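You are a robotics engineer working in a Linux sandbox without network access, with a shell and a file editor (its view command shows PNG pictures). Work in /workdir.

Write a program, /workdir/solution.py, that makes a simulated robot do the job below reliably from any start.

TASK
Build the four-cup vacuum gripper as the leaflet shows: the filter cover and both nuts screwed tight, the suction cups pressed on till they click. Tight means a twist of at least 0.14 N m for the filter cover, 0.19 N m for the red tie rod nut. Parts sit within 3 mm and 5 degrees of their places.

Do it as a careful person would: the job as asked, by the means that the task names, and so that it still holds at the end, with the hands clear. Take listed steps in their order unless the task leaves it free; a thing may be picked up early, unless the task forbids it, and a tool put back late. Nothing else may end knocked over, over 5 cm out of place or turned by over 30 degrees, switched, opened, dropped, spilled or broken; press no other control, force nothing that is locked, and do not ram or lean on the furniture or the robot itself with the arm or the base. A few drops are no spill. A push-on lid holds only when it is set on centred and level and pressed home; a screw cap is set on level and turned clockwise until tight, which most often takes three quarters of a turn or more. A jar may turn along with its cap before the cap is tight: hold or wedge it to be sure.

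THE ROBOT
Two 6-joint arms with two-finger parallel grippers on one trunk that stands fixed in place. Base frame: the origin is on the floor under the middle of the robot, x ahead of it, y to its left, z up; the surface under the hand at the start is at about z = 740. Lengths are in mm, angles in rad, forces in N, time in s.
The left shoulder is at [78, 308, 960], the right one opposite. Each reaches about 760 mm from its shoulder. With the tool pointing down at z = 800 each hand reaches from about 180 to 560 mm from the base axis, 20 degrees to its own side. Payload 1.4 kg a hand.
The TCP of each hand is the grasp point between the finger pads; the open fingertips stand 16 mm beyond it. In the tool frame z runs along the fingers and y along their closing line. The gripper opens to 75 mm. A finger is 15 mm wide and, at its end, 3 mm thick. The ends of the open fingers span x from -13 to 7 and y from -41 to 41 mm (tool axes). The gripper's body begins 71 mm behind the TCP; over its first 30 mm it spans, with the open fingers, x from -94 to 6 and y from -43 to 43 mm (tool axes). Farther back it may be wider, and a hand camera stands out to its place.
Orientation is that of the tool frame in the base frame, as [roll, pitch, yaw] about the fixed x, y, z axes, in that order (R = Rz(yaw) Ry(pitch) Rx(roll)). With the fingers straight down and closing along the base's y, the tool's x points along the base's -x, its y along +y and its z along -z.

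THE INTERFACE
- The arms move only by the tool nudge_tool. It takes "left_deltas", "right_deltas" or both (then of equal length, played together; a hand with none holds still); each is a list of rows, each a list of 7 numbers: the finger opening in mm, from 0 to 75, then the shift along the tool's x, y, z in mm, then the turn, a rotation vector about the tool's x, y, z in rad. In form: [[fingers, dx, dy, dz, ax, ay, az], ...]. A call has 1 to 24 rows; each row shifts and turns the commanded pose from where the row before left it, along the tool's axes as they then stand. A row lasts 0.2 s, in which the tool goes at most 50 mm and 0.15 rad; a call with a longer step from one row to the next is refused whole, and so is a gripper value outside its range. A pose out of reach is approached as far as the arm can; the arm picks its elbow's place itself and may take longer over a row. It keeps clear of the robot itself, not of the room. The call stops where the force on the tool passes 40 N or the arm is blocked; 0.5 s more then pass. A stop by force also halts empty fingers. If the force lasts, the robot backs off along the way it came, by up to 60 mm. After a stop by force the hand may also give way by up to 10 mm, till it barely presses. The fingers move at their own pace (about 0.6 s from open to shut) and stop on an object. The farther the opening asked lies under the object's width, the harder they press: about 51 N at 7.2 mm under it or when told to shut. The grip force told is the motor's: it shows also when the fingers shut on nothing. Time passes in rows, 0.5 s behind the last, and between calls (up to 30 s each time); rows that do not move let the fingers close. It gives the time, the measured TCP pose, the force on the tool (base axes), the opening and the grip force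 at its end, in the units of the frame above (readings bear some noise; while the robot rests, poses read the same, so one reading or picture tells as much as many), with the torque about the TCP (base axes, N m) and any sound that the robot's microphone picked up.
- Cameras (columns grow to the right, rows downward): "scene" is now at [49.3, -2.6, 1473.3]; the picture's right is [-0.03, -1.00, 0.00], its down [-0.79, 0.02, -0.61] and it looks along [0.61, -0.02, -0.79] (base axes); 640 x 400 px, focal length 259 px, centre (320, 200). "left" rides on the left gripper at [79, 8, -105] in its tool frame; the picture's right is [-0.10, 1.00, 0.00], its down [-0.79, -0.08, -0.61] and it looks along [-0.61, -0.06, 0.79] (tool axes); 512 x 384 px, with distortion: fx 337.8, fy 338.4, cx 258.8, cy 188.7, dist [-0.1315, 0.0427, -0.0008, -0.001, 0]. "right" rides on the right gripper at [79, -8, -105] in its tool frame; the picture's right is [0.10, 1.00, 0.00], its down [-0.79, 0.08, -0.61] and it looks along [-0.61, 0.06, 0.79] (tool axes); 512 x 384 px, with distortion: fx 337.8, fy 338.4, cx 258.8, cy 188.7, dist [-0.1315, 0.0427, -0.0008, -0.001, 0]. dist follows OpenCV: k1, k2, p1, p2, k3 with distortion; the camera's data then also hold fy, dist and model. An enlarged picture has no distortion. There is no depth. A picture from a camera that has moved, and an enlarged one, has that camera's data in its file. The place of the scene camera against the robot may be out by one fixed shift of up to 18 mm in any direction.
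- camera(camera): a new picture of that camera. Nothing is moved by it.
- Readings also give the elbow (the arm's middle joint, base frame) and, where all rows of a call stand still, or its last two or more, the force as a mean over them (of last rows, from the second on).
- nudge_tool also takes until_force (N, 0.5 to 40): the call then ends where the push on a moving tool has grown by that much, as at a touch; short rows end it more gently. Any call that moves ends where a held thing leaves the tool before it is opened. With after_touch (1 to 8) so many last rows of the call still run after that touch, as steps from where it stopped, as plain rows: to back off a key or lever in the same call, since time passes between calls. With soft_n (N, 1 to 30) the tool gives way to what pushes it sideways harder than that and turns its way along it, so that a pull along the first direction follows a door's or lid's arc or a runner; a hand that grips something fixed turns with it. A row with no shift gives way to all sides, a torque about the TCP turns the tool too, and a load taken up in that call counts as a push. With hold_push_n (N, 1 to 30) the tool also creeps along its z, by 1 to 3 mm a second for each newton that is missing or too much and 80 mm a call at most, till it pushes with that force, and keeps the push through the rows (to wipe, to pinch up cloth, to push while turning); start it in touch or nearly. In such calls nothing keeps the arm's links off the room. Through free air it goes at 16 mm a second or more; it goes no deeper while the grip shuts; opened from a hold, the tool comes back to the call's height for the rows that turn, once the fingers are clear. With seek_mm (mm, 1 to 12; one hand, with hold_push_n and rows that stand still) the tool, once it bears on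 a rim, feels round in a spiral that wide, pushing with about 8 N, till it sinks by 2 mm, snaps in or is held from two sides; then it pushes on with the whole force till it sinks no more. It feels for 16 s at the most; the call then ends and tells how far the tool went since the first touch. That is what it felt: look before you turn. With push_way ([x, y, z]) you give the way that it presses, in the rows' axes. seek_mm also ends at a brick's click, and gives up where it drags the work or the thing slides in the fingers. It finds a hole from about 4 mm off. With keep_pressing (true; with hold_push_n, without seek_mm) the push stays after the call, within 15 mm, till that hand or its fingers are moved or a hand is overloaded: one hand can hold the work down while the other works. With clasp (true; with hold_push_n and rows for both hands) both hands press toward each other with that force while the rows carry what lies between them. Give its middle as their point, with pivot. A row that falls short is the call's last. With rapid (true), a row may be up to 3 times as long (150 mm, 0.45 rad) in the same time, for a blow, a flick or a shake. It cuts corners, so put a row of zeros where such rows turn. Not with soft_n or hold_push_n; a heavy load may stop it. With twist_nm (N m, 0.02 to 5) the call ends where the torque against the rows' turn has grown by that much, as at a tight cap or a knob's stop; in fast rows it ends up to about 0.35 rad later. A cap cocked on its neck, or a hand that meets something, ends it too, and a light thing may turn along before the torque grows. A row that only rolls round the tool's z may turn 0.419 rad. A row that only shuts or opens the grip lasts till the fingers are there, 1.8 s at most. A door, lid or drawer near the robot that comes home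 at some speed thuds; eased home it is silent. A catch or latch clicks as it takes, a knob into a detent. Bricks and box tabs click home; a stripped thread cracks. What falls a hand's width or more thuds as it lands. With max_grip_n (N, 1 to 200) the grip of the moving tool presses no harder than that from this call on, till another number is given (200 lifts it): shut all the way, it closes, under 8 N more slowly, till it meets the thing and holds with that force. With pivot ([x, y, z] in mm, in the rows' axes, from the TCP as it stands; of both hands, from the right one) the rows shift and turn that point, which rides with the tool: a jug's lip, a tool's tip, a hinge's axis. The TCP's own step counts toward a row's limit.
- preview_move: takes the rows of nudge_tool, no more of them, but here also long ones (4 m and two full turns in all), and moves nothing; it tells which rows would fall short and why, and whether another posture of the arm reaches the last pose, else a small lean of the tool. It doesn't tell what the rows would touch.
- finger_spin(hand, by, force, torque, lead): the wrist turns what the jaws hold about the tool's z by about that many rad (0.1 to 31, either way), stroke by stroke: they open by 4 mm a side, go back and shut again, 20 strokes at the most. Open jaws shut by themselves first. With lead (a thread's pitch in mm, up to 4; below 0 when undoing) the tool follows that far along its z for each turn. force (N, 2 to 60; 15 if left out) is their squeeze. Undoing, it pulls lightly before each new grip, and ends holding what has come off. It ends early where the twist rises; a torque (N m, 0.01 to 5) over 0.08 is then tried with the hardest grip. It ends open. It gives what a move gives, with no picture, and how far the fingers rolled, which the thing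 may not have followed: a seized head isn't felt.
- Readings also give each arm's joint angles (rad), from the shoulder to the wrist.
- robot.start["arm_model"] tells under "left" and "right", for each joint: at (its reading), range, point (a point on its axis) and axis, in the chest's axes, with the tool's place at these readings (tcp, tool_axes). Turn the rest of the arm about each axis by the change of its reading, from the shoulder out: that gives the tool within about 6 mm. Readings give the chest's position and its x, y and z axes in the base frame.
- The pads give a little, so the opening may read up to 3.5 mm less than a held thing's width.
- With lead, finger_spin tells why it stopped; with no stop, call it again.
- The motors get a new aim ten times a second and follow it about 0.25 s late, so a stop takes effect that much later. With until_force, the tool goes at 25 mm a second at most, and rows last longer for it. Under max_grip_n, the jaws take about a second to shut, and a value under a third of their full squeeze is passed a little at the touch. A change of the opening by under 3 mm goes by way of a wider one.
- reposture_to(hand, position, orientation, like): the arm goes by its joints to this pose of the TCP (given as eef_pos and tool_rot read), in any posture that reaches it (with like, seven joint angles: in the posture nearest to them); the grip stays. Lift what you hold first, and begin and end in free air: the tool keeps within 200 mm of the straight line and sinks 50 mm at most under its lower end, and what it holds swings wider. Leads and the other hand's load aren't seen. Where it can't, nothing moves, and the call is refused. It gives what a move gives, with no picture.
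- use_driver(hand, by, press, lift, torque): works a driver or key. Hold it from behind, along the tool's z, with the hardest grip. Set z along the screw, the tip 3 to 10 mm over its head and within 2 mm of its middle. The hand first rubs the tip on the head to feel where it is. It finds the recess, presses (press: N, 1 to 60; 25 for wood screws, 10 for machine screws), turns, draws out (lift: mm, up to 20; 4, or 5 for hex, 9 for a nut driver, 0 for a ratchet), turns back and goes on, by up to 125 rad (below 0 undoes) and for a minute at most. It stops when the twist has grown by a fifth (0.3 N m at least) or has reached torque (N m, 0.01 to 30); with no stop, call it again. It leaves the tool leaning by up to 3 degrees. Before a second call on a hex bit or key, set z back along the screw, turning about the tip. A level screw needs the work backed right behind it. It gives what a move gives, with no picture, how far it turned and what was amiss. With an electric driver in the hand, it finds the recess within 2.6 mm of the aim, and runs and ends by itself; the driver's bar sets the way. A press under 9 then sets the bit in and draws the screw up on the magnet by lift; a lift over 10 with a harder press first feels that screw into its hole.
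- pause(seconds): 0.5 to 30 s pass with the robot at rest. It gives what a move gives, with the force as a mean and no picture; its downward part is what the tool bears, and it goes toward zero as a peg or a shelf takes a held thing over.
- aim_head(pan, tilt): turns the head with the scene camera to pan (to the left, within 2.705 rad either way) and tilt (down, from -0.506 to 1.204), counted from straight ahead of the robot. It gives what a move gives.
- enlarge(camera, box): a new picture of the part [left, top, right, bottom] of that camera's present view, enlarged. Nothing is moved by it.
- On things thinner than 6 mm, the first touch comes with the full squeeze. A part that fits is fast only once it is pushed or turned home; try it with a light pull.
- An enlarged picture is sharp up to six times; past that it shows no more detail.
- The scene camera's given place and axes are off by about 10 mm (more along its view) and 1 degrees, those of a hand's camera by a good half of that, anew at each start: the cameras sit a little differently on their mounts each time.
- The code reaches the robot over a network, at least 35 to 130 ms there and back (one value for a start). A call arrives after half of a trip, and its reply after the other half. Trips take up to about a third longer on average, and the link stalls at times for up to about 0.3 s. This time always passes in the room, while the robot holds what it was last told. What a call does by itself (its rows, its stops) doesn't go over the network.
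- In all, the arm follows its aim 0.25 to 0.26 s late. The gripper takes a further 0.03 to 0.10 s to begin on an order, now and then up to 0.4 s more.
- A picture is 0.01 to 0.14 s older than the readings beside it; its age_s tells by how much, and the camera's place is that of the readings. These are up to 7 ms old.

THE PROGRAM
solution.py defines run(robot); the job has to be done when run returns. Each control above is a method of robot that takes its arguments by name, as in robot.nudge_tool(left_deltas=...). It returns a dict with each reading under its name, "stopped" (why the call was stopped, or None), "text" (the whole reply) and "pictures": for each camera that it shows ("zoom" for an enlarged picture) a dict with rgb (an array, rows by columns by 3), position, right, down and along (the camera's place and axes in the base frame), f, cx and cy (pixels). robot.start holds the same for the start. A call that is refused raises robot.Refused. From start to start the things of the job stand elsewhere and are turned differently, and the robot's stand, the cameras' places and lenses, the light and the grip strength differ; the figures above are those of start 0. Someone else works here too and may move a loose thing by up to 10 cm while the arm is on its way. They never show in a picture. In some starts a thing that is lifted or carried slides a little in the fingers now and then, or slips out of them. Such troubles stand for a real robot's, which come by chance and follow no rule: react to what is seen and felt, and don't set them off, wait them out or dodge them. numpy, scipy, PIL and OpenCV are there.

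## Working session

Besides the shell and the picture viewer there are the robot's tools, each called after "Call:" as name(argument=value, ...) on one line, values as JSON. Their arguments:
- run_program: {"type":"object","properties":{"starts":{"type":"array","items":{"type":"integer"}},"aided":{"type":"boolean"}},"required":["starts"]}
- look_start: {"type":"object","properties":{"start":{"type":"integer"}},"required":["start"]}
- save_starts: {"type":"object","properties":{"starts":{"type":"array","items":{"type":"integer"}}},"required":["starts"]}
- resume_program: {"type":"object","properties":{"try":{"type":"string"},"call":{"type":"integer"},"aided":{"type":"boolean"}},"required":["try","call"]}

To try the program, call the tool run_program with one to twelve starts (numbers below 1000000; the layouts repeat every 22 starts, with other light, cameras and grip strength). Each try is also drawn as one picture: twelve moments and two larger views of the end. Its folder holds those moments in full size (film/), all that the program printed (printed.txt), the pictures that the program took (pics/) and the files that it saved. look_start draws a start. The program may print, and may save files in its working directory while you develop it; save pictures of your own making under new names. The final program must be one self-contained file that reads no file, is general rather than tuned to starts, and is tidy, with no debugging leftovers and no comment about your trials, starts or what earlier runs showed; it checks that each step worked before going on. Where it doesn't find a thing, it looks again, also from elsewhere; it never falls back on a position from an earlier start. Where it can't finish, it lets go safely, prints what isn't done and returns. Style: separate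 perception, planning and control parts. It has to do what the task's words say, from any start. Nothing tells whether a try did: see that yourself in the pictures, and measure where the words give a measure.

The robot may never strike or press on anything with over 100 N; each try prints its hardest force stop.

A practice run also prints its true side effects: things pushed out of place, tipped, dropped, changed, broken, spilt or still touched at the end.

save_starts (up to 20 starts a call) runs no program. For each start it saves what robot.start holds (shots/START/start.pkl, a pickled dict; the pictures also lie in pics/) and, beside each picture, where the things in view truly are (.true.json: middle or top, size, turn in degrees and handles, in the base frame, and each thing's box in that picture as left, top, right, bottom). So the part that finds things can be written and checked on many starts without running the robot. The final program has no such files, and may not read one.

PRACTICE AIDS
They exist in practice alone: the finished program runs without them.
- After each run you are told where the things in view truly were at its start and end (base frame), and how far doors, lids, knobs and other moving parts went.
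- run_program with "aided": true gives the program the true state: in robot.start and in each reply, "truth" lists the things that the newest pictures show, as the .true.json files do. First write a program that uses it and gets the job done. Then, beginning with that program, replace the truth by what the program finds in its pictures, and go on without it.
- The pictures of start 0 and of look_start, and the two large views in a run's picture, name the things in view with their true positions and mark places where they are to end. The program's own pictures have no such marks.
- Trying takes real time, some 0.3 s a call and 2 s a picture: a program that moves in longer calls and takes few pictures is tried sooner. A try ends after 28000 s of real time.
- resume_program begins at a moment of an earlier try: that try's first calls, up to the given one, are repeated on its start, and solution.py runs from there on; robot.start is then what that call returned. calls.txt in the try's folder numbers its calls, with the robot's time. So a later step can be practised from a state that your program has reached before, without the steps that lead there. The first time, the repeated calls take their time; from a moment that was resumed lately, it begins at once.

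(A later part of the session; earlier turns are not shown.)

```bash
cd /workdir; cat runs/023_start7/log.txt; cat src/a_base.py src/c_parts.py
```

```text
[9 13s] r350 step6 before[-1.5 -0.2 19.4] pause z [2.6 2.6 2.6 2.5 2.5] x [0.5 0.5 0.5 0.5 0.5]
[17 21s] r350 step6 before[-0.3 -0.3 20.8] rows z [3.9 3.9 3.9 3.9 3.8] x [1.2 1.2 1.2 1.2 1.1]
[25 33s] r350 step6 before[-0.4 -0.3 21.5] grip z [ 0.7 -1.1 -1.6 -1.3 -1.3] x [ 0.5  0.7 -0.3 -0.2 -0.2]
[33 43s] r350 step2.5 before[ 0.6 -0.5 21.4] pause z [-0.  -0.1 -0.2 -0.2 -0.2] x [-0.4 -0.4 -0.4 -0.4 -0.4]
[41 56s] r350 step2.5 before[ 0.8  0.1 22.8] grip z [ 0.2 -1.4 -2.7 -2.4 -2.5] x [-1.  -1.1 -2.1 -1.6 -1.6]
[49 67s] r560 step6 before[ 0.2  1.  22.7] pause z [0.4 0.4 0.4 0.4 0.4] x [0.3 0.3 0.3 0.3 0.3]
[57 75s] r560 step6 before[-0.1  0.3 19.3] rows z [-1.6 -1.6 -1.6 -1.6 -1.6] x [-0.5 -0.5 -0.5 -0.6 -0.6]
[65 87s] r560 step6 before[-0.4 -0.7 18.1] grip z [2.2 4.1 3.6 4.4 4.5] x [0.8 1.3 1.  1.  1.1]
[73 98s] r560 step2.5 before[-0.2  0.4 21. ] pause z [-2.1 -2.1 -2.1 -2.  -2. ] x [-0.1 -0.1 -0.1 -0.1 -0.1]
[81 111s] r560 step2.5 before[ 0.3  0.5 22.2] grip z [-1.9  0.8  1.2  1.   1. ] x [-0.9 -0.8 -0.8 -0.7 -0.7]
"""Builds the four-cup vacuum gripper of the leaflet with two arms and three cameras."""
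import collections
import functools
import itertools
import math

import cv2
import numpy as np
from scipy.optimize import least_squares
from scipy.spatial import ConvexHull
from scipy.spatial.distance import cdist
from scipy.spatial.transform import Rotation

# ======================================================================================
# Geometry helpers
# ======================================================================================

UP = np.array([0.0, 0.0, 1.0])
RAD = math.pi / 180


def vec(*values):
    return np.array(values, float)


def unit(v):
    return np.asarray(v, float) / max(np.linalg.norm(v), 1e-12)


def norm(v):
    return float(np.linalg.norm(v))


def wrap(angle):
    return (angle + math.pi) % (2 * math.pi) - math.pi


def rot(rotvec):
    return cv2.Rodrigues(np.asarray(rotvec, float).reshape(3, 1))[0]


def rotvec(matrix):
    return Rotation.from_matrix(matrix).as_rotvec()


def rot_z(angle):
    c, s = math.cos(angle), math.sin(angle)
    return np.array([[c, -s, 0], [s, c, 0], [0, 0, 1.0]])


def rot_y(angle):
    c, s = math.cos(angle), math.sin(angle)
    return np.array([[c, 0, s], [0, 1.0, 0], [-s, 0, c]])


def rot_x(angle):
    c, s = math.cos(angle), math.sin(angle)
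    return np.array([[1.0, 0, 0], [0, c, -s], [0, s, c]])


def angle_between(a, b):
    return math.atan2(norm(np.cross(a, b)), float(np.dot(a, b)))


def turn_onto(a, b):
    """The smallest rotation that takes direction a to direction b."""
    axis = np.cross(a, b)
    if norm(axis) < 1e-9:
        axis = np.cross(a, vec(1, 0.01, 0.02))
    return rot(unit(axis) * angle_between(a, b))


def heading(angle):
    return vec(math.cos(angle), math.sin(angle), 0)


def azimuth(v):
    return math.atan2(v[1], v[0])


class Pose:
    """A rigid transform: rotation matrix R and position p."""

    def __init__(self, R=None, p=None):
        self.R = np.eye(3) if R is None else np.array(R, float)
        self.p = np.zeros(3) if p is None else np.array(p, float)

    def __mul__(self, other):
        return Pose(self.R @ other.R, self.R @ other.p + self.p)

    def __call__(self, points):
        return np.asarray(points, float) @ self.R.T + self.p

    @property
    def axis(self):
        return self.R[:, 2]

    @property
    def yaw(self):
        return azimuth(self.R[:, 0])

    def inv(self):
        return Pose(self.R.T, -self.R.T @ self.p)

    def shifted(self, shift):
        return Pose(self.R, self.p + shift)

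    def nudged(self, twist):
        """Shifted by twist[:3] and turned about its own origin by twist[3:], in the outer axes."""
        return Pose(rot(twist[3:]) @ self.R, self.p + twist[:3])

    def turned_about(self, R, point):
        return Pose(R @ self.R, R @ (self.p - point) + point)

    def twist_to(self, other):
        return np.r_[other.p - self.p, rotvec(other.R @ self.R.T)]


def tool_axes(direction, lean):
    """Tool orientation with a level closing line: the fingers point down, leaning by `lean`
    toward the azimuth `direction`, and the camera sits on the side opposite to `direction`."""
    return rot_z(direction) @ rot_y(-lean) @ np.diag([-1.0, 1.0, -1.0])


# ======================================================================================
# Arm kinematics
# ======================================================================================

SIDE = {'left': 1.0, 'right': -1.0}
SHOULDER_X, SHOULDER_Y, SHOULDER_Z, SHOULDER_OUT = 60.0, 300.0, 960.0, 20.0
UPPER_ARM, FOREARM, WRIST_DROP = 264.0, (245.0, 60.0), 74.0
TOOL_OFFSET, TOOL_LENGTH = 44.0, 166.3
JOINT_LOW = vec(-1.3, -1.2, 0.33, -1.535, 0.2, -2.059)
JOINT_HIGH = vec(1.7, 2.0, 2.9, 1.535, 2.94, 2.059)
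JOINT_STIFFNESS = vec(80, 80, 80, 10, 10, 10)


def shoulder(hand):
    return vec(SHOULDER_X, SIDE[hand] * SHOULDER_Y, SHOULDER_Z)


def arm_frames(hand, q):
    """The frames behind the six joints, and the tool pose last."""
    s = SIDE[hand]
    steps = [Pose(rot_z(-s * q[0]), shoulder(hand)),
             Pose(rot_y(q[1]), (SHOULDER_OUT, 0, 0)),
             Pose(rot_y(q[2] - math.pi / 2), (0, 0, UPPER_ARM)),
             Pose(rot_y(q[3] - math.pi / 2), (FOREARM[0], 0, FOREARM[1])),
             Pose(rot_x(s * (q[4] - math.pi / 2)), (0, 0, -WRIST_DROP)),
             Pose(rot_z(s * q[5])),
             Pose(np.diag([-1.0, 1.0, -1.0]), (-TOOL_OFFSET, 0, -TOOL_LENGTH))]
    return list(itertools.accumulate(steps, lambda a, b: a * b))


def tool_pose(hand, q):
    return arm_frames(hand, q)[-1]


def joints_for(hand, R, p):
    """Elbow-up joint angles for one tool pose or a stack of them, whatever their limits; NaN where the arm is too short."""
    s = SIDE[hand]
    wrist = R @ (-TOOL_OFFSET, 0, -TOOL_LENGTH) + p - shoulder(hand)
    swing = np.arctan2(wrist[..., 1], wrist[..., 0])
    cos, sin = np.cos(swing)[..., None], np.sin(swing)[..., None]
    ahead, aside = cos * R[..., 0, :] + sin * R[..., 1, :], cos * R[..., 1, :] - sin * R[..., 0, :]
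    pitch = np.arctan2(-ahead[..., 2], -R[..., 2, 2])
    side_tilt, roll = np.arcsin(np.clip(aside[..., 2], -1, 1)), np.arctan2(-aside[..., 0], aside[..., 1])
    x = np.hypot(wrist[..., 0], wrist[..., 1]) - SHOULDER_OUT + WRIST_DROP * np.sin(pitch)
    z = wrist[..., 2] + WRIST_DROP * np.cos(pitch)
    span, forearm = np.hypot(x, z), math.hypot(*FOREARM)
    span = np.where((span > 100) & (span < UPPER_ARM + forearm), span, np.nan)
    upper = np.arctan2(x, z) - np.arccos((UPPER_ARM ** 2 + span ** 2 - forearm ** 2) / (2 * UPPER_ARM * span))
    lower = math.atan2(FOREARM[1], FOREARM[0]) - np.arctan2(z - UPPER_ARM * np.cos(upper), x - UPPER_ARM * np.sin(upper))
    return np.stack([-s * swing, upper, lower - upper + math.pi / 2, wrap(pitch - lower + math.pi / 2),
                     s * side_tilt + math.pi / 2, s * roll], axis=-1)


def joint_slack(q):
    """How far the joint that is nearest to a limit is from it; negative beyond the limits or out of reach."""
    return np.nan_to_num(np.minimum(q - JOINT_LOW, JOINT_HIGH - q).min(-1), nan=-1.0)


def giving(hand, q, force):
    """How far the soft joints give way under a force at the TCP."""
    jacobian = np.array([tool_pose(hand, q + 1e-3 * step).p - tool_pose(hand, q).p for step in np.eye(6)])
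    return jacobian @ force / JOINT_STIFFNESS


# ======================================================================================
# The kit: its parts, its two boards, the places of the leaflet, and the robot's hand
# ======================================================================================

TABLE_Z = 740.0
ROD_X, ROD_TOP, STATIONS = 80.0, 112.0, (-40.0, 40.0, -120.0, 120.0)
BOARD_SIZE, BOARD_TOP = vec(280, 240), 8.0


class Kind:
    """A sort of thing; a round one has its foot at the origin and its axis along z.

    grip         (z, width) of the place where it is held from its top; side_grip, low_grip: from its side, from its foot
    grip_play    how far above that place the fingers may hold it
    free_fall    how far above its seat it may be let go
    waist        (z, height above the ground, tilt) of the point that it rests about when it lies on its side
    steadiness   how far it may be tilted and still settle upright
    torque       the twist from which on it counts as tight, if it has a thread
    squeeze      the force that it is held with
    weight       in N, where it bends the arm
    """

    def __init__(self, name, shape, material, grip=None, waist=None, reversible=False, low_grip=None, side_grip=None,
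                 grip_play=3.5, free_fall=3.5, steadiness=12, torque=0.0, squeeze=20.0, weight=0.0):
        self.name, self.shape, self.material, self.waist, self.reversible = name, shape, material, waist, reversible
        self.grip, self.side_grip, self.low_grip = grip, side_grip or grip, low_grip or side_grip or grip
        self.grip_play, self.free_fall = grip_play, free_fall
        self.steadiness, self.topple_cost, self.torque = steadiness * RAD, 0.5 * (steadiness < 5), torque
        self.squeeze, self.weight = squeeze, weight
        self.height = float(shape.extremes[:, 2].max())

    @property
    def round(self):
        return self.waist is not None

    def grip_place(self, slant):
        """Where it is held by fingers at this angle to its axis."""
        return self.grip if abs(slant) < 57 * RAD else self.side_grip if abs(slant) < 117 * RAD else self.low_grip

    def upright(self, spot, yaw=0.0):
        return Pose(rot_z(yaw), spot)

    def inverted(self, spot):
        return Pose(rot_y(math.pi), spot + self.height * UP)

    def lying(self, spot, yaw):
        z, height, tilt = self.waist
        R = rot_z(yaw) @ rot_y(tilt * RAD)
        return Pose(R, spot + height * UP - z * R[:, 2])


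def flange_shape():
    plate = [(88 + 12 * math.cos(a), 13 + 12 * math.sin(a)) for a in np.linspace(0, 90, 5) * RAD]
    quarter = plate + [(52 * math.cos(a), 52 * math.sin(a)) for a in np.linspace(28.7, 90, 9) * RAD]
    half = quarter + [(-x, y) for x, y in quarter[-2::-1]]
    rim = half + [(-x, -y) for x, y in half]
    shape = Shape().block([(sx * x, sy * y, z) for x, y in plate for sx in (1, -1) for sy in (1, -1) for z in (0, 12)], METAL)
    shape.lathe([(52, 0), (52, 12), (0, 12)], METAL, smooth=(0, 1)).box(72, 38, 12, 28, BLUE)
    shape.lines += [((*a, z), (*b, z)) for a, b in zip(rim, rim[1:] + rim[:1]) for z in (0, 12)]
    shape.lathe([(11.8, 28), (11.8, 34), (10.2, 34), (9, 32.7), (9, 28.1, HOLE), (0, 28.1, HOLE)], BRASS, smooth=(2, 4))
    for x in (-ROD_X, ROD_X):
        shape.lathe([(4, 12), (4, 101), (4.3, 101), (4.3, 110.5), (3, ROD_TOP), (0, ROD_TOP)], MIRROR, (x, 0), smooth=(1, 2, 3))
    for at in itertools.product((-25, 25), (-35, 35)):
        shape.lathe([(3.5, 12), (2.1, 14), (0, 14)], HOLE, at, smooth=(1,))
    return shape


def carrier_shape():
    shape = Shape().box(270, 32, 0, 10, BLACK)
    for x in (-ROD_X, ROD_X):
        shape.lathe([(11, 10), (11, 36), (4.6, 36), (0, 36)], BLACK, (x, 0))
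    for x in STATIONS:
        shape.lathe([(6.45, 10), (6.45, 17.5), (5.6, 17.5), (4.35, 16.1), (0, 16, HOLE)], BRASS, (x, 0), smooth=(2,))
    return shape


def keeper_shape():
    shape = Shape().box(270, 28, 0, 8, METAL)
    for x in (-ROD_X, ROD_X) + STATIONS:
        shape.bore(x, 6.8 if x in STATIONS else 4.7, 8)
    return shape


def board_shape(material, pegs, sockets=()):
    shape = Shape().box(*BOARD_SIZE, 0, BOARD_TOP, material)
    for x, y, radius, top in pegs:
        shape.lathe([(radius, BOARD_TOP), (radius, top), (0, top)], METAL, (x, y))
    for at in sockets:
        shape.lathe([(9.5, BOARD_TOP), (9.5, 26), (4.5, 26), (0, 26, HOLE)], METAL, at)
    return shape


def leaflet_shape():
    sheet = Pose(rot_y(25 * RAD))([(0, -212, 1), (0, 212, 1), (0, 212, 305), (0, -212, 305)])
    shape = Shape().block(np.r_[sheet, sheet + (3, 0, -1)], PAPER)
    shape.lines += [(sheet[k - 1], sheet[k]) for k in range(4)]
    return shape


PEG_ROWS = (-87, -29, 29, 87)
BOARDS = [Kind('green board', board_shape(GREEN, [(100, -80, 3.3, 22), (40, -80, 3.3, 22), (-20, -80, 3.3, 18)]), GREEN),
          Kind('beige board', board_shape(BEIGE, [(35, y, 6, 13) for y in PEG_ROWS] + [(-30, y, 3, 14) for y in PEG_ROWS]
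                                          + [(-92, y, 3.3, 18) for y in (-40, 40)], [(100, y) for y in PEG_ROWS]), BEIGE)]
LEAFLET = Kind('leaflet', leaflet_shape(), PAPER)
FLANGE = Kind('flange', flange_shape(), BLUE, (23, 38), steadiness=3, squeeze=60.0, weight=6.9)
FLANGE_NECK = (35, 23.6)
CARRIER = Kind('carrier bar', carrier_shape(), BLACK, (7, 32), grip_play=4, free_fall=5, steadiness=3, squeeze=60.0, weight=1.3)
KEEPER = Kind('keeper bar', keeper_shape(), METAL, (7, 28), grip_play=4, free_fall=5, steadiness=3, squeeze=60.0, weight=0.8)
FILTER = Kind('filter element', Shape().lathe(
    [(0, 0, HOLE), (4, 0, HOLE), (7.7, 0), (7.7, 2), (8.35, 2), (8.35, 24), (7.7, 24), (7.7, 26), (4, 26), (0, 26, HOLE)],
    WHITE, smooth=(3, 4, 5, 6)), WHITE, (22, 16.2), (13, 8.2, 90), reversible=True)
COVER = Kind('filter cover', Shape().lathe(
    [(0, 0), (12.4, 0, HOLE), (15.5, 0), (15.5, 3), (15.9, 3), (15.9, 18.5), (15.5, 18.5), (15.3, 21), (13.5, 23.5), (0, 23.5)],
    BRASS, smooth=(3, 4, 5, 6, 7)), BRASS, (15, 31.5), (11, 15.8, 90), torque=0.14)
SPACER = Kind('spacer', Shape().lathe(
    [(0, 0), (4.5, 0, HOLE), (10.9, 0), (10.9, 44, MIRROR), (5.75, 44), (4.5, 42.9), (0, 42.9, HOLE)],
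    METAL), METAL, (36, 21.6), (22, 10.9, 90), reversible=True, free_fall=20, steadiness=6)
SPRING = Kind('spring', Shape().lathe(
    [(6.95, 1), (8.7, 1), (8.7, 19), (6.95, 19), (6.95, 1)], WIRE, smooth=(0, 4)), WIRE, (13, 17.4), (10, 8.7, 90), reversible=True)
PLUNGER = Kind('plunger', Shape().lathe(
    [(0, 0), (4, 0, MIRROR), (4, 32.2, MIRROR), (10, 32.2), (10, 37.3), (6, 37.3), (6, 50.9), (4.65, 52.4),
     (3.5, 52.4), (3.5, 59.2), (2.3, 60.5), (0, 60.5)], BRASS), BRASS, (47.5, 12), (34.5, 10.2, 85), side_grip=(34.7, 20), steadiness=3)
NUT = Kind('nut', Shape().lathe(
    [(0, 0), (4.3, 0, HOLE), (9, 0), (9, 3), (7.5, 3), (7.5, 18.7), (12.8, 18.7), (12.8, 30.2), (12, 31), (0, 31)],
    RED, smooth=(7,)), RED, (25, 25.2), (19, 12.7, 85), torque=0.19)
CUP = Kind('suction cup', Shape().lathe(
    [(0, 0), (3.7, 0, HOLE), (9, 0), (9, 10.2), (8, 11.2), (13.5, 15), (8.1, 18), (16, 23.9), (15.7, 25), (0, 23)],
    TEAL, smooth=(4, 6)), TEAL, (21, 32), (15, 12.9, 72), low_grip=(13.5, 27))


class Slot:
    """The place of one part in the frame of the flange, and the height from which on it is a close fit."""

    def __init__(self, kind, x, z, mouth):
        self.kind, self.at, self.depth = kind, vec(x, 0, z), mouth - z


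SLOTS = ([Slot(FILTER, 0, 20, 34), Slot(COVER, 0, 28, 34)]
         + [Slot(SPACER, x, 12, ROD_TOP) for x in (-ROD_X, ROD_X)] + [Slot(CARRIER, 0, 56, ROD_TOP)]
         + [Slot(SPRING, x, 66, 73.5) for x in STATIONS] + [Slot(PLUNGER, x, 53.3, 73.5) for x in STATIONS]
         + [Slot(KEEPER, 0, 92, ROD_TOP)] + [Slot(NUT, x, 100, ROD_TOP) for x in (-ROD_X, ROD_X)]
         + [Slot(CUP, x, 105.7, 113.8) for x in STATIONS])

PAD = vec(-1, 0, 9.5)

# Sections through a finger, in the tool frame: z, near x, far x, thickness, and how far the inner
# face falls back at the near and at the far edge.
FINGER = [(16, 6, -6.7, 2.8, 0, 0), (-11, 6.1, -28.9, 7.6, 0, 0.7), (-44.5, 6.3, -60.6, 21.7, 2, 3.2),
          (-52, 7, -96, 27, 2.5, 4), (-72, 7, -96, 27, 2.5, 4)]


def nominal_mount(hand):
    s = SIDE[hand]
    axes = np.array([[-0.097 * s, 0.995, 0], [-0.787, -0.077 * s, -0.612], [-0.609, -0.06 * s, 0.791]])
    return Pose(Rotation.from_matrix(axes.T).as_matrix(), (79, 8 * s, -105))


def finger_sections(opening, side, margin=0.0):
    return [[(x, side * (opening / 2 + y), z + margin)
             for x, y in ((near + margin, inner - margin), (near + margin, thick + margin),
                          (far - margin, thick + margin), (far - margin, back - margin))]
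            for z, near, far, thick, inner, back in FINGER]


def finger_shape(opening, sections=3, margin=0.0):
    """Both fingers in the tool frame, with those of their edges that stand out in the hand's picture."""
    shape = Shape()
    for side in (-1, 1):
        corners = finger_sections(opening, side, margin)[:sections]
        for a, b in zip(corners, corners[1:]):
            shape.block(a + b, BLACK)
            shape.lines += [(a[1], b[1]), (a[3], b[3])]
        shape.lines += [(corners[0][0], corners[0][1]), (corners[0][0], corners[0][3])]
    return shape


def hand_shape(opening, margin):
    """All of the hand that hides things from its camera."""
    rack = list(itertools.product((-96, 7 + margin), (-70, 70), (-59 + margin, -90)))
    return finger_shape(opening, len(FINGER), margin).block(rack, BLACK)
```

```bash
cd /workdir; cat src/i_control.py src/j_job.py
```

```text
# ======================================================================================
# Control: the robot's calls
# ======================================================================================

ROW_SHIFT, ROW_TURN, MOST_ROWS = 45.0, 0.14, 24
HAND_PICTURE, SCENE_PICTURE = vec(512, 384), vec(640, 400)


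def picture_pose(picture):
    axes = np.c_[picture['right'], picture['down'], picture['along']]
    return Pose(Rotation.from_matrix(axes).as_matrix(), picture['position'])


class Rig:
    """The robot and its newest readings."""

    def __init__(self, robot):
        self.robot, self.reading, self.clicks = robot, robot.start, 0

    def call(self, name, **arguments):
        try:
            reply = getattr(self.robot, name)(**arguments)
        except self.robot.Refused as refusal:
            raise Setback(f'the robot refused {name}: {refusal}')
        if 'left_eef_pos' in reply:
            self.reading = reply
        self.clicks += 'click' in reply['text']
        return reply

    def enlarge(self, camera, box):
        return self.call('enlarge', camera=camera, box=[float(edge) for edge in box])['pictures']['zoom']

    def scan_table(self):
        """The table in one picture, stitched from enlargements by the scene camera, and that camera's pose."""
        whole = self.call('camera', camera='scene')['pictures']['scene']
        view = View(whole, picture_pose(whole))
        corners = view.project([(x, y, TABLE_Z + 10) for x in (185, 860) for y in (-660, 780)])
        low, high = np.maximum(corners.min(0), 0), np.minimum(corners.max(0), SCENE_PICTURE)
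        tile = SCENE_PICTURE / 4
        counts = np.ceil((high - low - (20, 15)) / (tile - (20, 15))).astype(int)
        starts = [np.linspace(low[k], high[k] - tile[k], counts[k]).round() for k in range(2)]
        return stitch([self.enlarge('scene', (u, v, u + tile[0], v + tile[1])) for v in starts[1] for u in starts[0]]), view.pose


class Arm:
    """Moves one hand by its true pose, and looks through its camera.

    The joints are soft. `push` is the downward force that the hand is meant to put on what it touches, or
    minus the weight that it carries; the command leads the joints by as much as they give way under it.
    A move counts from where the arm is; one that goes `onward` counts from where the last one was aimed,
    so that whatever a touch has kept the arm from doing is taken back."""

    def __init__(self, rig, hand):
        self.rig, self.hand, self.model = rig, hand, ArmModel(hand)
        self.lens = rig.reading['pictures'][hand]
        self.opening, self.balance, self.load, self.hold = 75.0, np.ones(3), None, None
        self.push, self.aim = 0.0, self.q
        outward = SIDE[hand] * 0.55
        self.parking = self.joints(Pose(tool_axes(outward, 0.55), shoulder(hand) + 290 * heading(outward) + 190 * UP))

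    def read(self, name):
        return self.rig.reading[f'{self.hand}_{name}']

    @property
    def read_pose(self):
        return Pose(Rotation.from_euler('xyz', self.read('tool_rot')).as_matrix(), self.read('eef_pos'))

    @property
    def q(self):
        pose = self.read_pose
        q = joints_for(self.hand, pose.R, pose.p)
        return np.delete(self.read('joint angles'), 2) if np.isnan(q).any() else q

    @property
    def pose(self):
        return self.model.tool(self.q)

    @property
    def width(self):
        return float(self.read('grip_width'))

    @property
    def twist(self):
        """The torque against a clockwise turn."""
        return float(self.read('ft_torque')[2])

    @property
    def held(self):
        """The load at its place in the base frame."""
        return self.load.at(self.pose * self.load.pose)

    @property
    def parked(self):
        return np.abs(self.q - self.parking).max() < 0.1

    def joints(self, pose):
        q = self.model.joints(pose)
        if np.isnan(q).any():
            raise Setback('a pose is out of reach')
        return q

    def send(self, rows, **options):
        """Plays rows till they end or the robot stops; gives the reason for the stop, or None."""
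        for first in range(0, len(rows), MOST_ROWS):
            reply = self.rig.call('nudge_tool', **{self.hand + '_deltas': rows[first:first + MOST_ROWS]}, **options)
            if reply['stopped']:
                self.push, self.aim = min(self.push, 0.0), self.q
                return reply['stopped']
        return None

    def grip(self, opening, **options):
        self.opening = opening
        self.send([[float(opening)] + [0.0] * 6], **options)

    def play(self, path, push=None, onward=False, **options):
        """Goes through joint readings, one a row, and on the first rows changes over to a new push."""
        change = 0.0 if push is None else push - self.push
        pushes = self.push + change * np.minimum(1, np.arange(len(path) + 1) / min(len(path), 1 + abs(change) // 3))
        poses = [tool_pose(self.hand, q + giving(self.hand, q, -force * UP))
                 for q, force in zip([self.aim if onward else self.q] + list(path), pushes)]
        steps = [a.inv() * b for a, b in zip(poses, poses[1:])]
        self.push, self.aim = pushes[-1], path[-1]
        return self.send([[float(value) for value in (self.opening, *step.p, *rotvec(step.R))] for step in steps], **options)

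    def travel(self, corners, pace=1.0):
        """Goes through joint readings in straight lines of the joints."""
        path, last = [], self.q
        for corner in corners:
            for count in itertools.count(1):
                leg = list(np.linspace(last, corner, count + 1))
                poses = [tool_pose(self.hand, q) for q in leg]
                steps = np.array([a.twist_to(b) for a, b in zip(poses, poses[1:])])
                if np.all(np.linalg.norm(steps.reshape(-1, 2, 3), axis=2) <= pace * vec(ROW_SHIFT, ROW_TURN)):
                    break
            path, last = path + leg[1:], corner
        return self.play(path)

    def move(self, goal, step=6.0, push=None, onward=False):
        """Goes to a pose in a straight line, by about so many mm a row, starting and ending gently."""
        start = self.model.tool(self.aim) if onward else self.pose
        twist, change = start.twist_to(goal), 0.0 if push is None else abs(push - self.push)
        count = math.ceil(max(norm(twist[:3]) / step, norm(twist[3:]) / (step * 0.005), change / 3, 3))
        shares = 0.5 - 0.5 * np.cos(np.r_[1:count + 1, count] * math.pi / count)
        return self.play([self.joints(start.nudged(twist * share)) for share in shares], push, onward)

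    def descend(self, goal, heights):
        """Comes down toward a pose by stages; each one corrects what the friction of the joints has left."""
        for height in heights:
            self.move(goal.shifted(height * UP))

    def press(self, push):
        self.move(self.model.tool(self.aim), push=push, onward=True)

    def seek(self, radius, push=5.0):
        """Lets the robot feel round for the mouth that the load rests beside, and push it in."""
        way = [float(value) for value in self.pose.R.T @ -UP]
        self.send([[float(self.opening)] + [0.0] * 6] * 2, hold_push_n=push, seek_mm=radius, push_way=way)
        force = self.read('wrist_force')[2]
        self.push, self.aim = force if force > 3 else 0.0, self.q

    def roll(self, goal, step, push=None, onward=False, **options):
        """Goes to a pose by turning evenly about the vertical, by about so many rad a row."""
        start = self.model.tool(self.aim) if onward else self.pose
        twist = start.twist_to(goal)
        count = max(2, math.ceil(norm(twist[3:]) / step), math.ceil(norm(twist[:3]) / 4))
        return self.play([self.joints(start.nudged(twist * k / count)) for k in range(1, count + 1)], push, onward, **options)

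    def relax(self):
        """Stops pressing on what the hand touches."""
        self.move(self.pose, push=0.0, onward=True)

    def box_around(self, points, least):
        """The part of the camera's plain picture, at least so many pixels wide, that shows some points."""
        local = self.model.camera(self.q).inv()(points)
        flat = local[:, :2] / np.maximum(local[:, 2:], 20)
        square = np.minimum((flat ** 2).sum(1, keepdims=True), 1.2)
        k1, k2 = self.lens['dist'][:2]
        pixels = flat * (1 + k1 * square + k2 * square ** 2) * self.lens['f'] + (self.lens['cx'], self.lens['cy'])
        size = HAND_PICTURE * np.clip((np.ptp(pixels, axis=0) / HAND_PICTURE).max(), least / HAND_PICTURE[0], 1)
        low = np.clip((pixels.min(0) + pixels.max(0) - size) / 2, 0, HAND_PICTURE - size)
        return (*low, *(low + size))

    def look(self, points=None, least=128):
        """A view through the hand's camera, enlarged to the given points if there are any."""
        box = (0, 0, *HAND_PICTURE) if points is None else self.box_around(points, least)
        screens = [(hand_shape(self.width, 0.7), self.model.mount.inv())]
        return View(self.rig.enlarge(self.hand, box), self.model.camera(self.q), self.balance, screens)


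# ======================================================================================
# Control: getting ready, and handling the parts
# ======================================================================================

HOVER = 40.0
SEARCH_POINTS = [vec(x, y, TABLE_Z) for x in (650, 480, 310) for y in (-300, -80, 140, -520, 360, 560)]


class Handler:
    """Looks at the table, and takes and leaves things with either arm."""

    def __init__(self, robot):
        self.rig, self.world = Rig(robot), World()
        self.arms = {hand: Arm(self.rig, hand) for hand in SIDE}
        self.models = {hand: arm.model for hand, arm in self.arms.items()}

    def planner(self, *without):
        return Planner(self.world, self.models, self.world.things(*without))

    def go(self, arm, q):
        """Brings an arm to some joint readings by a way that is clear, with the other arm out of that way."""
        for other in self.arms.values():
            if other is not arm:
                self.park(other)
        self.travel(arm, q)

    def travel(self, arm, q):
        load = arm.load.pose(box_surface(*arm.load.shape.box_corners[[0, -1]], 15)) if arm.load else NO_LOAD
        legs = self.planner().route(arm.hand, arm.q, q, max(arm.opening, arm.width), load)
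        if legs is None:
            raise Setback('no clear way for the arm was found')
        stopped = arm.travel([corner for leg in legs if leg for corner in leg + leg[-1:]], 0.7 if arm.load else 1.0)
        if stopped:
            raise Setback(f'the arm was stopped on its way: {stopped}')

    def park(self, arm):
        if self.world.table is None:
            arm.travel([arm.parking])
        elif not arm.parked:
            self.travel(arm, arm.parking)

    def survey(self):
        """Finds everything on the table anew."""
        for arm in self.arms.values():
            self.park(arm)
        self.rig.call('aim_head', pan=0.0, tilt=1.0)
        view = self.world.read(*self.rig.scan_table())
        overview(self, view)  #dev

    def search(self, kind):
        """Looks for a part of which none is known, from the head and then through the hands' cameras."""
        self.survey()
        for point in SEARCH_POINTS:
            if self.world.parts(kind):
                return
            arm = min(self.arms.values(), key=lambda arm: norm(point - shoulder(arm.hand)))
            for q in viewpoints(self.planner(), arm.hand, [point], 1):
                arm.opening = 75.0
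                self.go(arm, q)
                view = self.take_bearing(arm)
                self.world.add_round_parts(view, 1.0)
                shot(self, arm, view, self.world.bodies(), [], 'search')  #dev
        if not self.world.parts(kind):
            raise Setback(f'no {kind.name} is to be seen')

    def get_ready(self):
        """Finds the things on the table, and by the large ones where the hands truly are."""
        world = self.world
        self.survey()
        before = world.boards + [world.assembly]
        for arm in self.arms.values():
            self.calibrate(arm)
        self.survey()
        for old, new in zip(before, world.boards + [world.assembly]):
            if norm(old.middle - new.middle) > 4 or abs(math.sin(old.pose.yaw - new.pose.yaw)) > 0.04:
                raise Setback(f'the {old.kind.name} has been moved')

    def calibrate(self, arm):
        """Learns where a hand and its camera truly are, from views of the flange and the nearer board."""
        flange = self.world.assembly.pose.p
        board = min((board.pose.p for board in self.world.boards), key=lambda p: norm(p - shoulder(arm.hand)))
        arm.model.forget()
        arm.opening = 75.0
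        for landmarks in ([flange], [(flange + board) / 2, board]):
            for q in viewpoints(self.planner(), arm.hand, landmarks, 5):
                self.go(arm, q)
                if not arm.model.seat_weight.any():
                    self.find_fingers(arm)
                self.take_bearing(arm)
        say('calibrated', len(arm.model.sightings), np.array([norm(m) for m in arm.model.misfits()]))  #dev
        if len(arm.model.sightings) < 5 or not arm.model.seat_weight.any():
            raise Setback(f'the {arm.hand} camera does not recognise the table')

    def find_fingers(self, arm):
        shots = []
        for opening in (20.0, 75.0):
            arm.grip(opening)
            shots.append((arm.look().picture, arm.width))
        seat, information, support = locate_fingers(shots[::-1], arm.model.mount)
        if support > 0.7:
            arm.model.learn_seat(seat, information)

    def take_bearing(self, arm):
        """Improves the model of an arm from what its camera sees now, and gives that view."""
        world, view = self.world, arm.look()
        if not arm.model.sightings:
            arm.balance = table_balance(view, TABLE_POINTS)
            view = View(view.picture, view.pose, arm.balance, view.screens)
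        fit = locate_camera(view, world.bodies(world.leaflet), [world.leaflet.body], len(arm.model.sightings) < 5)
        if fit.support > 0.62:
            arm.model.learn(arm.q, view.pose, fit.information)
        view.pose = arm.model.camera(arm.q)
        return view

    def sight(self, arm, thing):
        """A thing at the pose where the hand's camera finds it, close to where it was thought to be."""
        view = arm.look(thing.pose(thing.shape.box_corners), 256)
        sighting = sight_part(view, thing, self.world)
        shot(self, arm, view, [sighting.thing.body], self.world.bodies(thing), 'sight')  #dev
        say('sight', thing.kind.name, round(sighting.fit.support, 2), round(float(sighting.share), 2), tw(thing.pose, sighting.thing.pose), versus(sighting.thing))  #dev
        if sighting.share < 0.22 or sighting.fit.support < 0.35:
            self.world.forget(thing)
            raise Setback(f'the {thing.kind.name} is not where it was')
        return self.world.replace(thing, sighting.thing)

    def take(self, thing, grip):
        """Picks a thing up with the grip that comes closest to the planned one, unless a close look calls for a new plan."""
        arm, kind = self.arms[grip.hand], thing.kind
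        arm.opening = grip.opening
        self.go(arm, arm.joints(grip.pose.shifted(HOVER * UP)))
        thing = self.sight(arm, thing)
        grip = self.planner(*[thing] * (not kind.round)).grip_like(grip, thing)
        if grip is None:
            return False
        arm.opening = grip.opening
        top = thing.pose(thing.shape.extremes)[:, 2].max() if kind.round else 0.0
        clear = max(6.0, top + 3 - grip.pose((0, 0, 16))[2])
        arm.descend(grip.pose, (clear + 6, clear, 0))
        say('at grip', tw(arm.pose, grip.pose))  #dev
        arm.grip(0.0, max_grip_n=kind.squeeze)
        arm.load, arm.hold = pinched(grip.thing.at(arm.pose.inv() * grip.thing.pose), grip.place), grip
        self.world.remove(thing)
        if abs(arm.width - grip.place[1]) > 4:
            say('width', arm.width, grip.place[1])  #dev
            self.let_go(arm, grip.opening)
            raise Setback(f'the fingers missed the {kind.name}')
        arm.move(arm.pose.shifted(HOVER * UP), 7, -kind.weight)
        self.inspect(arm)
        return True

    def check_hold(self, arm):
        if arm.width < arm.hold.place[1] - 8:
            kind, arm.load = arm.load.kind, None
            raise Setback(f'the {kind.name} has slipped out of the fingers')

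    def inspect(self, arm):
        """Finds how the load lies in the fingers."""
        held = arm.held
        view = arm.look(held.pose(held.shape.box_corners), 170)
        self.check_hold(arm)
        pose, support = sight_load(view, held, arm.pose, self.world.bodies())
        arm.load = held.at(arm.pose.inv() * pose)
        shot(self, arm, view, [arm.held.body], [], 'load')  #dev
        pad = Pose(None, arm.hold.place[0] * UP)  #dev
        say('load', round(support, 2), tw(arm.pose.inv() * held.pose * pad, arm.load.pose * pad), 'at', (arm.load.pose * pad).p, arm.width, versus(arm.held))  #dev

    def let_go(self, arm, opening, rise=HOVER):
        arm.grip(min(75.0, opening))
        arm.load = None
        arm.move(arm.pose.shifted(rise * UP), 8, 0.0)

    def put_down(self, arm, grip):
        """Leaves the load on the table, as near to the resting pose of the planned grip as the hand allows."""
        self.go(arm, arm.joints(grip.pose.shifted(25 * UP)))
        self.inspect(arm)
        pose, rise = self.planner().leaving_pose(arm.load, grip)
        say('put down', rise)  #dev
        arm.descend(pose.shifted(max(0.0, rise - 1.5) * UP), (10, 4, -2 if rise < 1.5 else 0))
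        arm.relax()
        rest = arm.held
        self.let_go(arm, grip.opening)
        return self.sight(arm, self.world.add(settled(rest, grip.thing)))

    def fetch(self, things, goals_of):
        """Takes one of some things of a kind, by way of stopovers if need be, with a grip that suits one of
        the goals that a planner is asked for. Gives the arm and the grip of that goal."""
        world, kind = self.world, things[0].kind
        for _ in range(10):
            planner = self.planner(*things * (not kind.round))
            goals = goals_of(planner)
            leg = planner.transfer(things, goals)
            if leg is None:
                self.make_room(things, bool(goals))
                continue
            _, thing, taking, leaving = leg
            arm, last = self.arms[taking.hand], any(leaving is goal[0] for goal in goals)
            say('PLAN', kind.name, thing.middle, desc(taking), '>', desc(leaving), round(leg[0], 1), 'final' if last else 'stop')  #dev
            if not self.take(thing, taking):
                things = [world.assembly if kind is FLANGE else world.loose[-1]]
            elif last:
                return arm, leaving
            else:
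                things = [self.put_down(arm, leaving)]
        raise Setback(f'the {kind.name} could not be brought into the right grip')

    def set_aside(self, thing):
        self.put_down(*self.fetch([thing], lambda planner: planner.resting_goals(thing.kind)))

    def make_room(self, things, seat_is_free):
        """Sets aside a part that keeps the hand from some things, or from the assembly."""
        hindrance = self.planner().hindrance(things if seat_is_free else [self.world.assembly])
        say('HINDRANCE', hindrance and (hindrance.kind.name, hindrance.middle))  #dev
        if hindrance is None:
            raise Setback(f'no way was found to handle the {things[0].kind.name}')
        self.set_aside(hindrance)

    def free_hands(self):
        """Puts down whatever a hand still holds."""
        for arm in self.arms.values():
            if arm.load:
                arm.grip(0.0)
                if arm.width < arm.hold.place[1] - 8:
                    arm.load = None
                else:
                    self.put_down(arm, onward_costs(self.planner().resting_goals(arm.load.kind))(arm.hold)[1] or arm.hold)


def pinched(load, place):
    """A load as the closing fingers leave it: midway between them and square to their pads."""
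    if not load.kind.round and place != FLANGE_NECK:
        point, across = load.pose((load.pose.inv()(PAD)[0], 0, place[0])), load.pose.R[:, 1]
        turn = turn_onto(across, vec(0, math.copysign(1, across[1]), 0))
    else:
        point, turn = load.pose(place[0] * UP), turn_onto(load.pose.axis, load.pose.axis * (1, 0, 1))
    return load.at(load.pose.turned_about(turn, point).shifted((0, -point[1], 0)))


def settled(thing, planned):
    """A thing that has been let go near a planned resting pose, as it comes to rest."""
    pose = Pose(turn_onto(thing.pose.axis, planned.pose.axis) @ thing.pose.R, planned.pose.p)
    return thing.at(pose.shifted((thing.middle - pose(thing.shape.middle)) * (1, 1, 0)))
```

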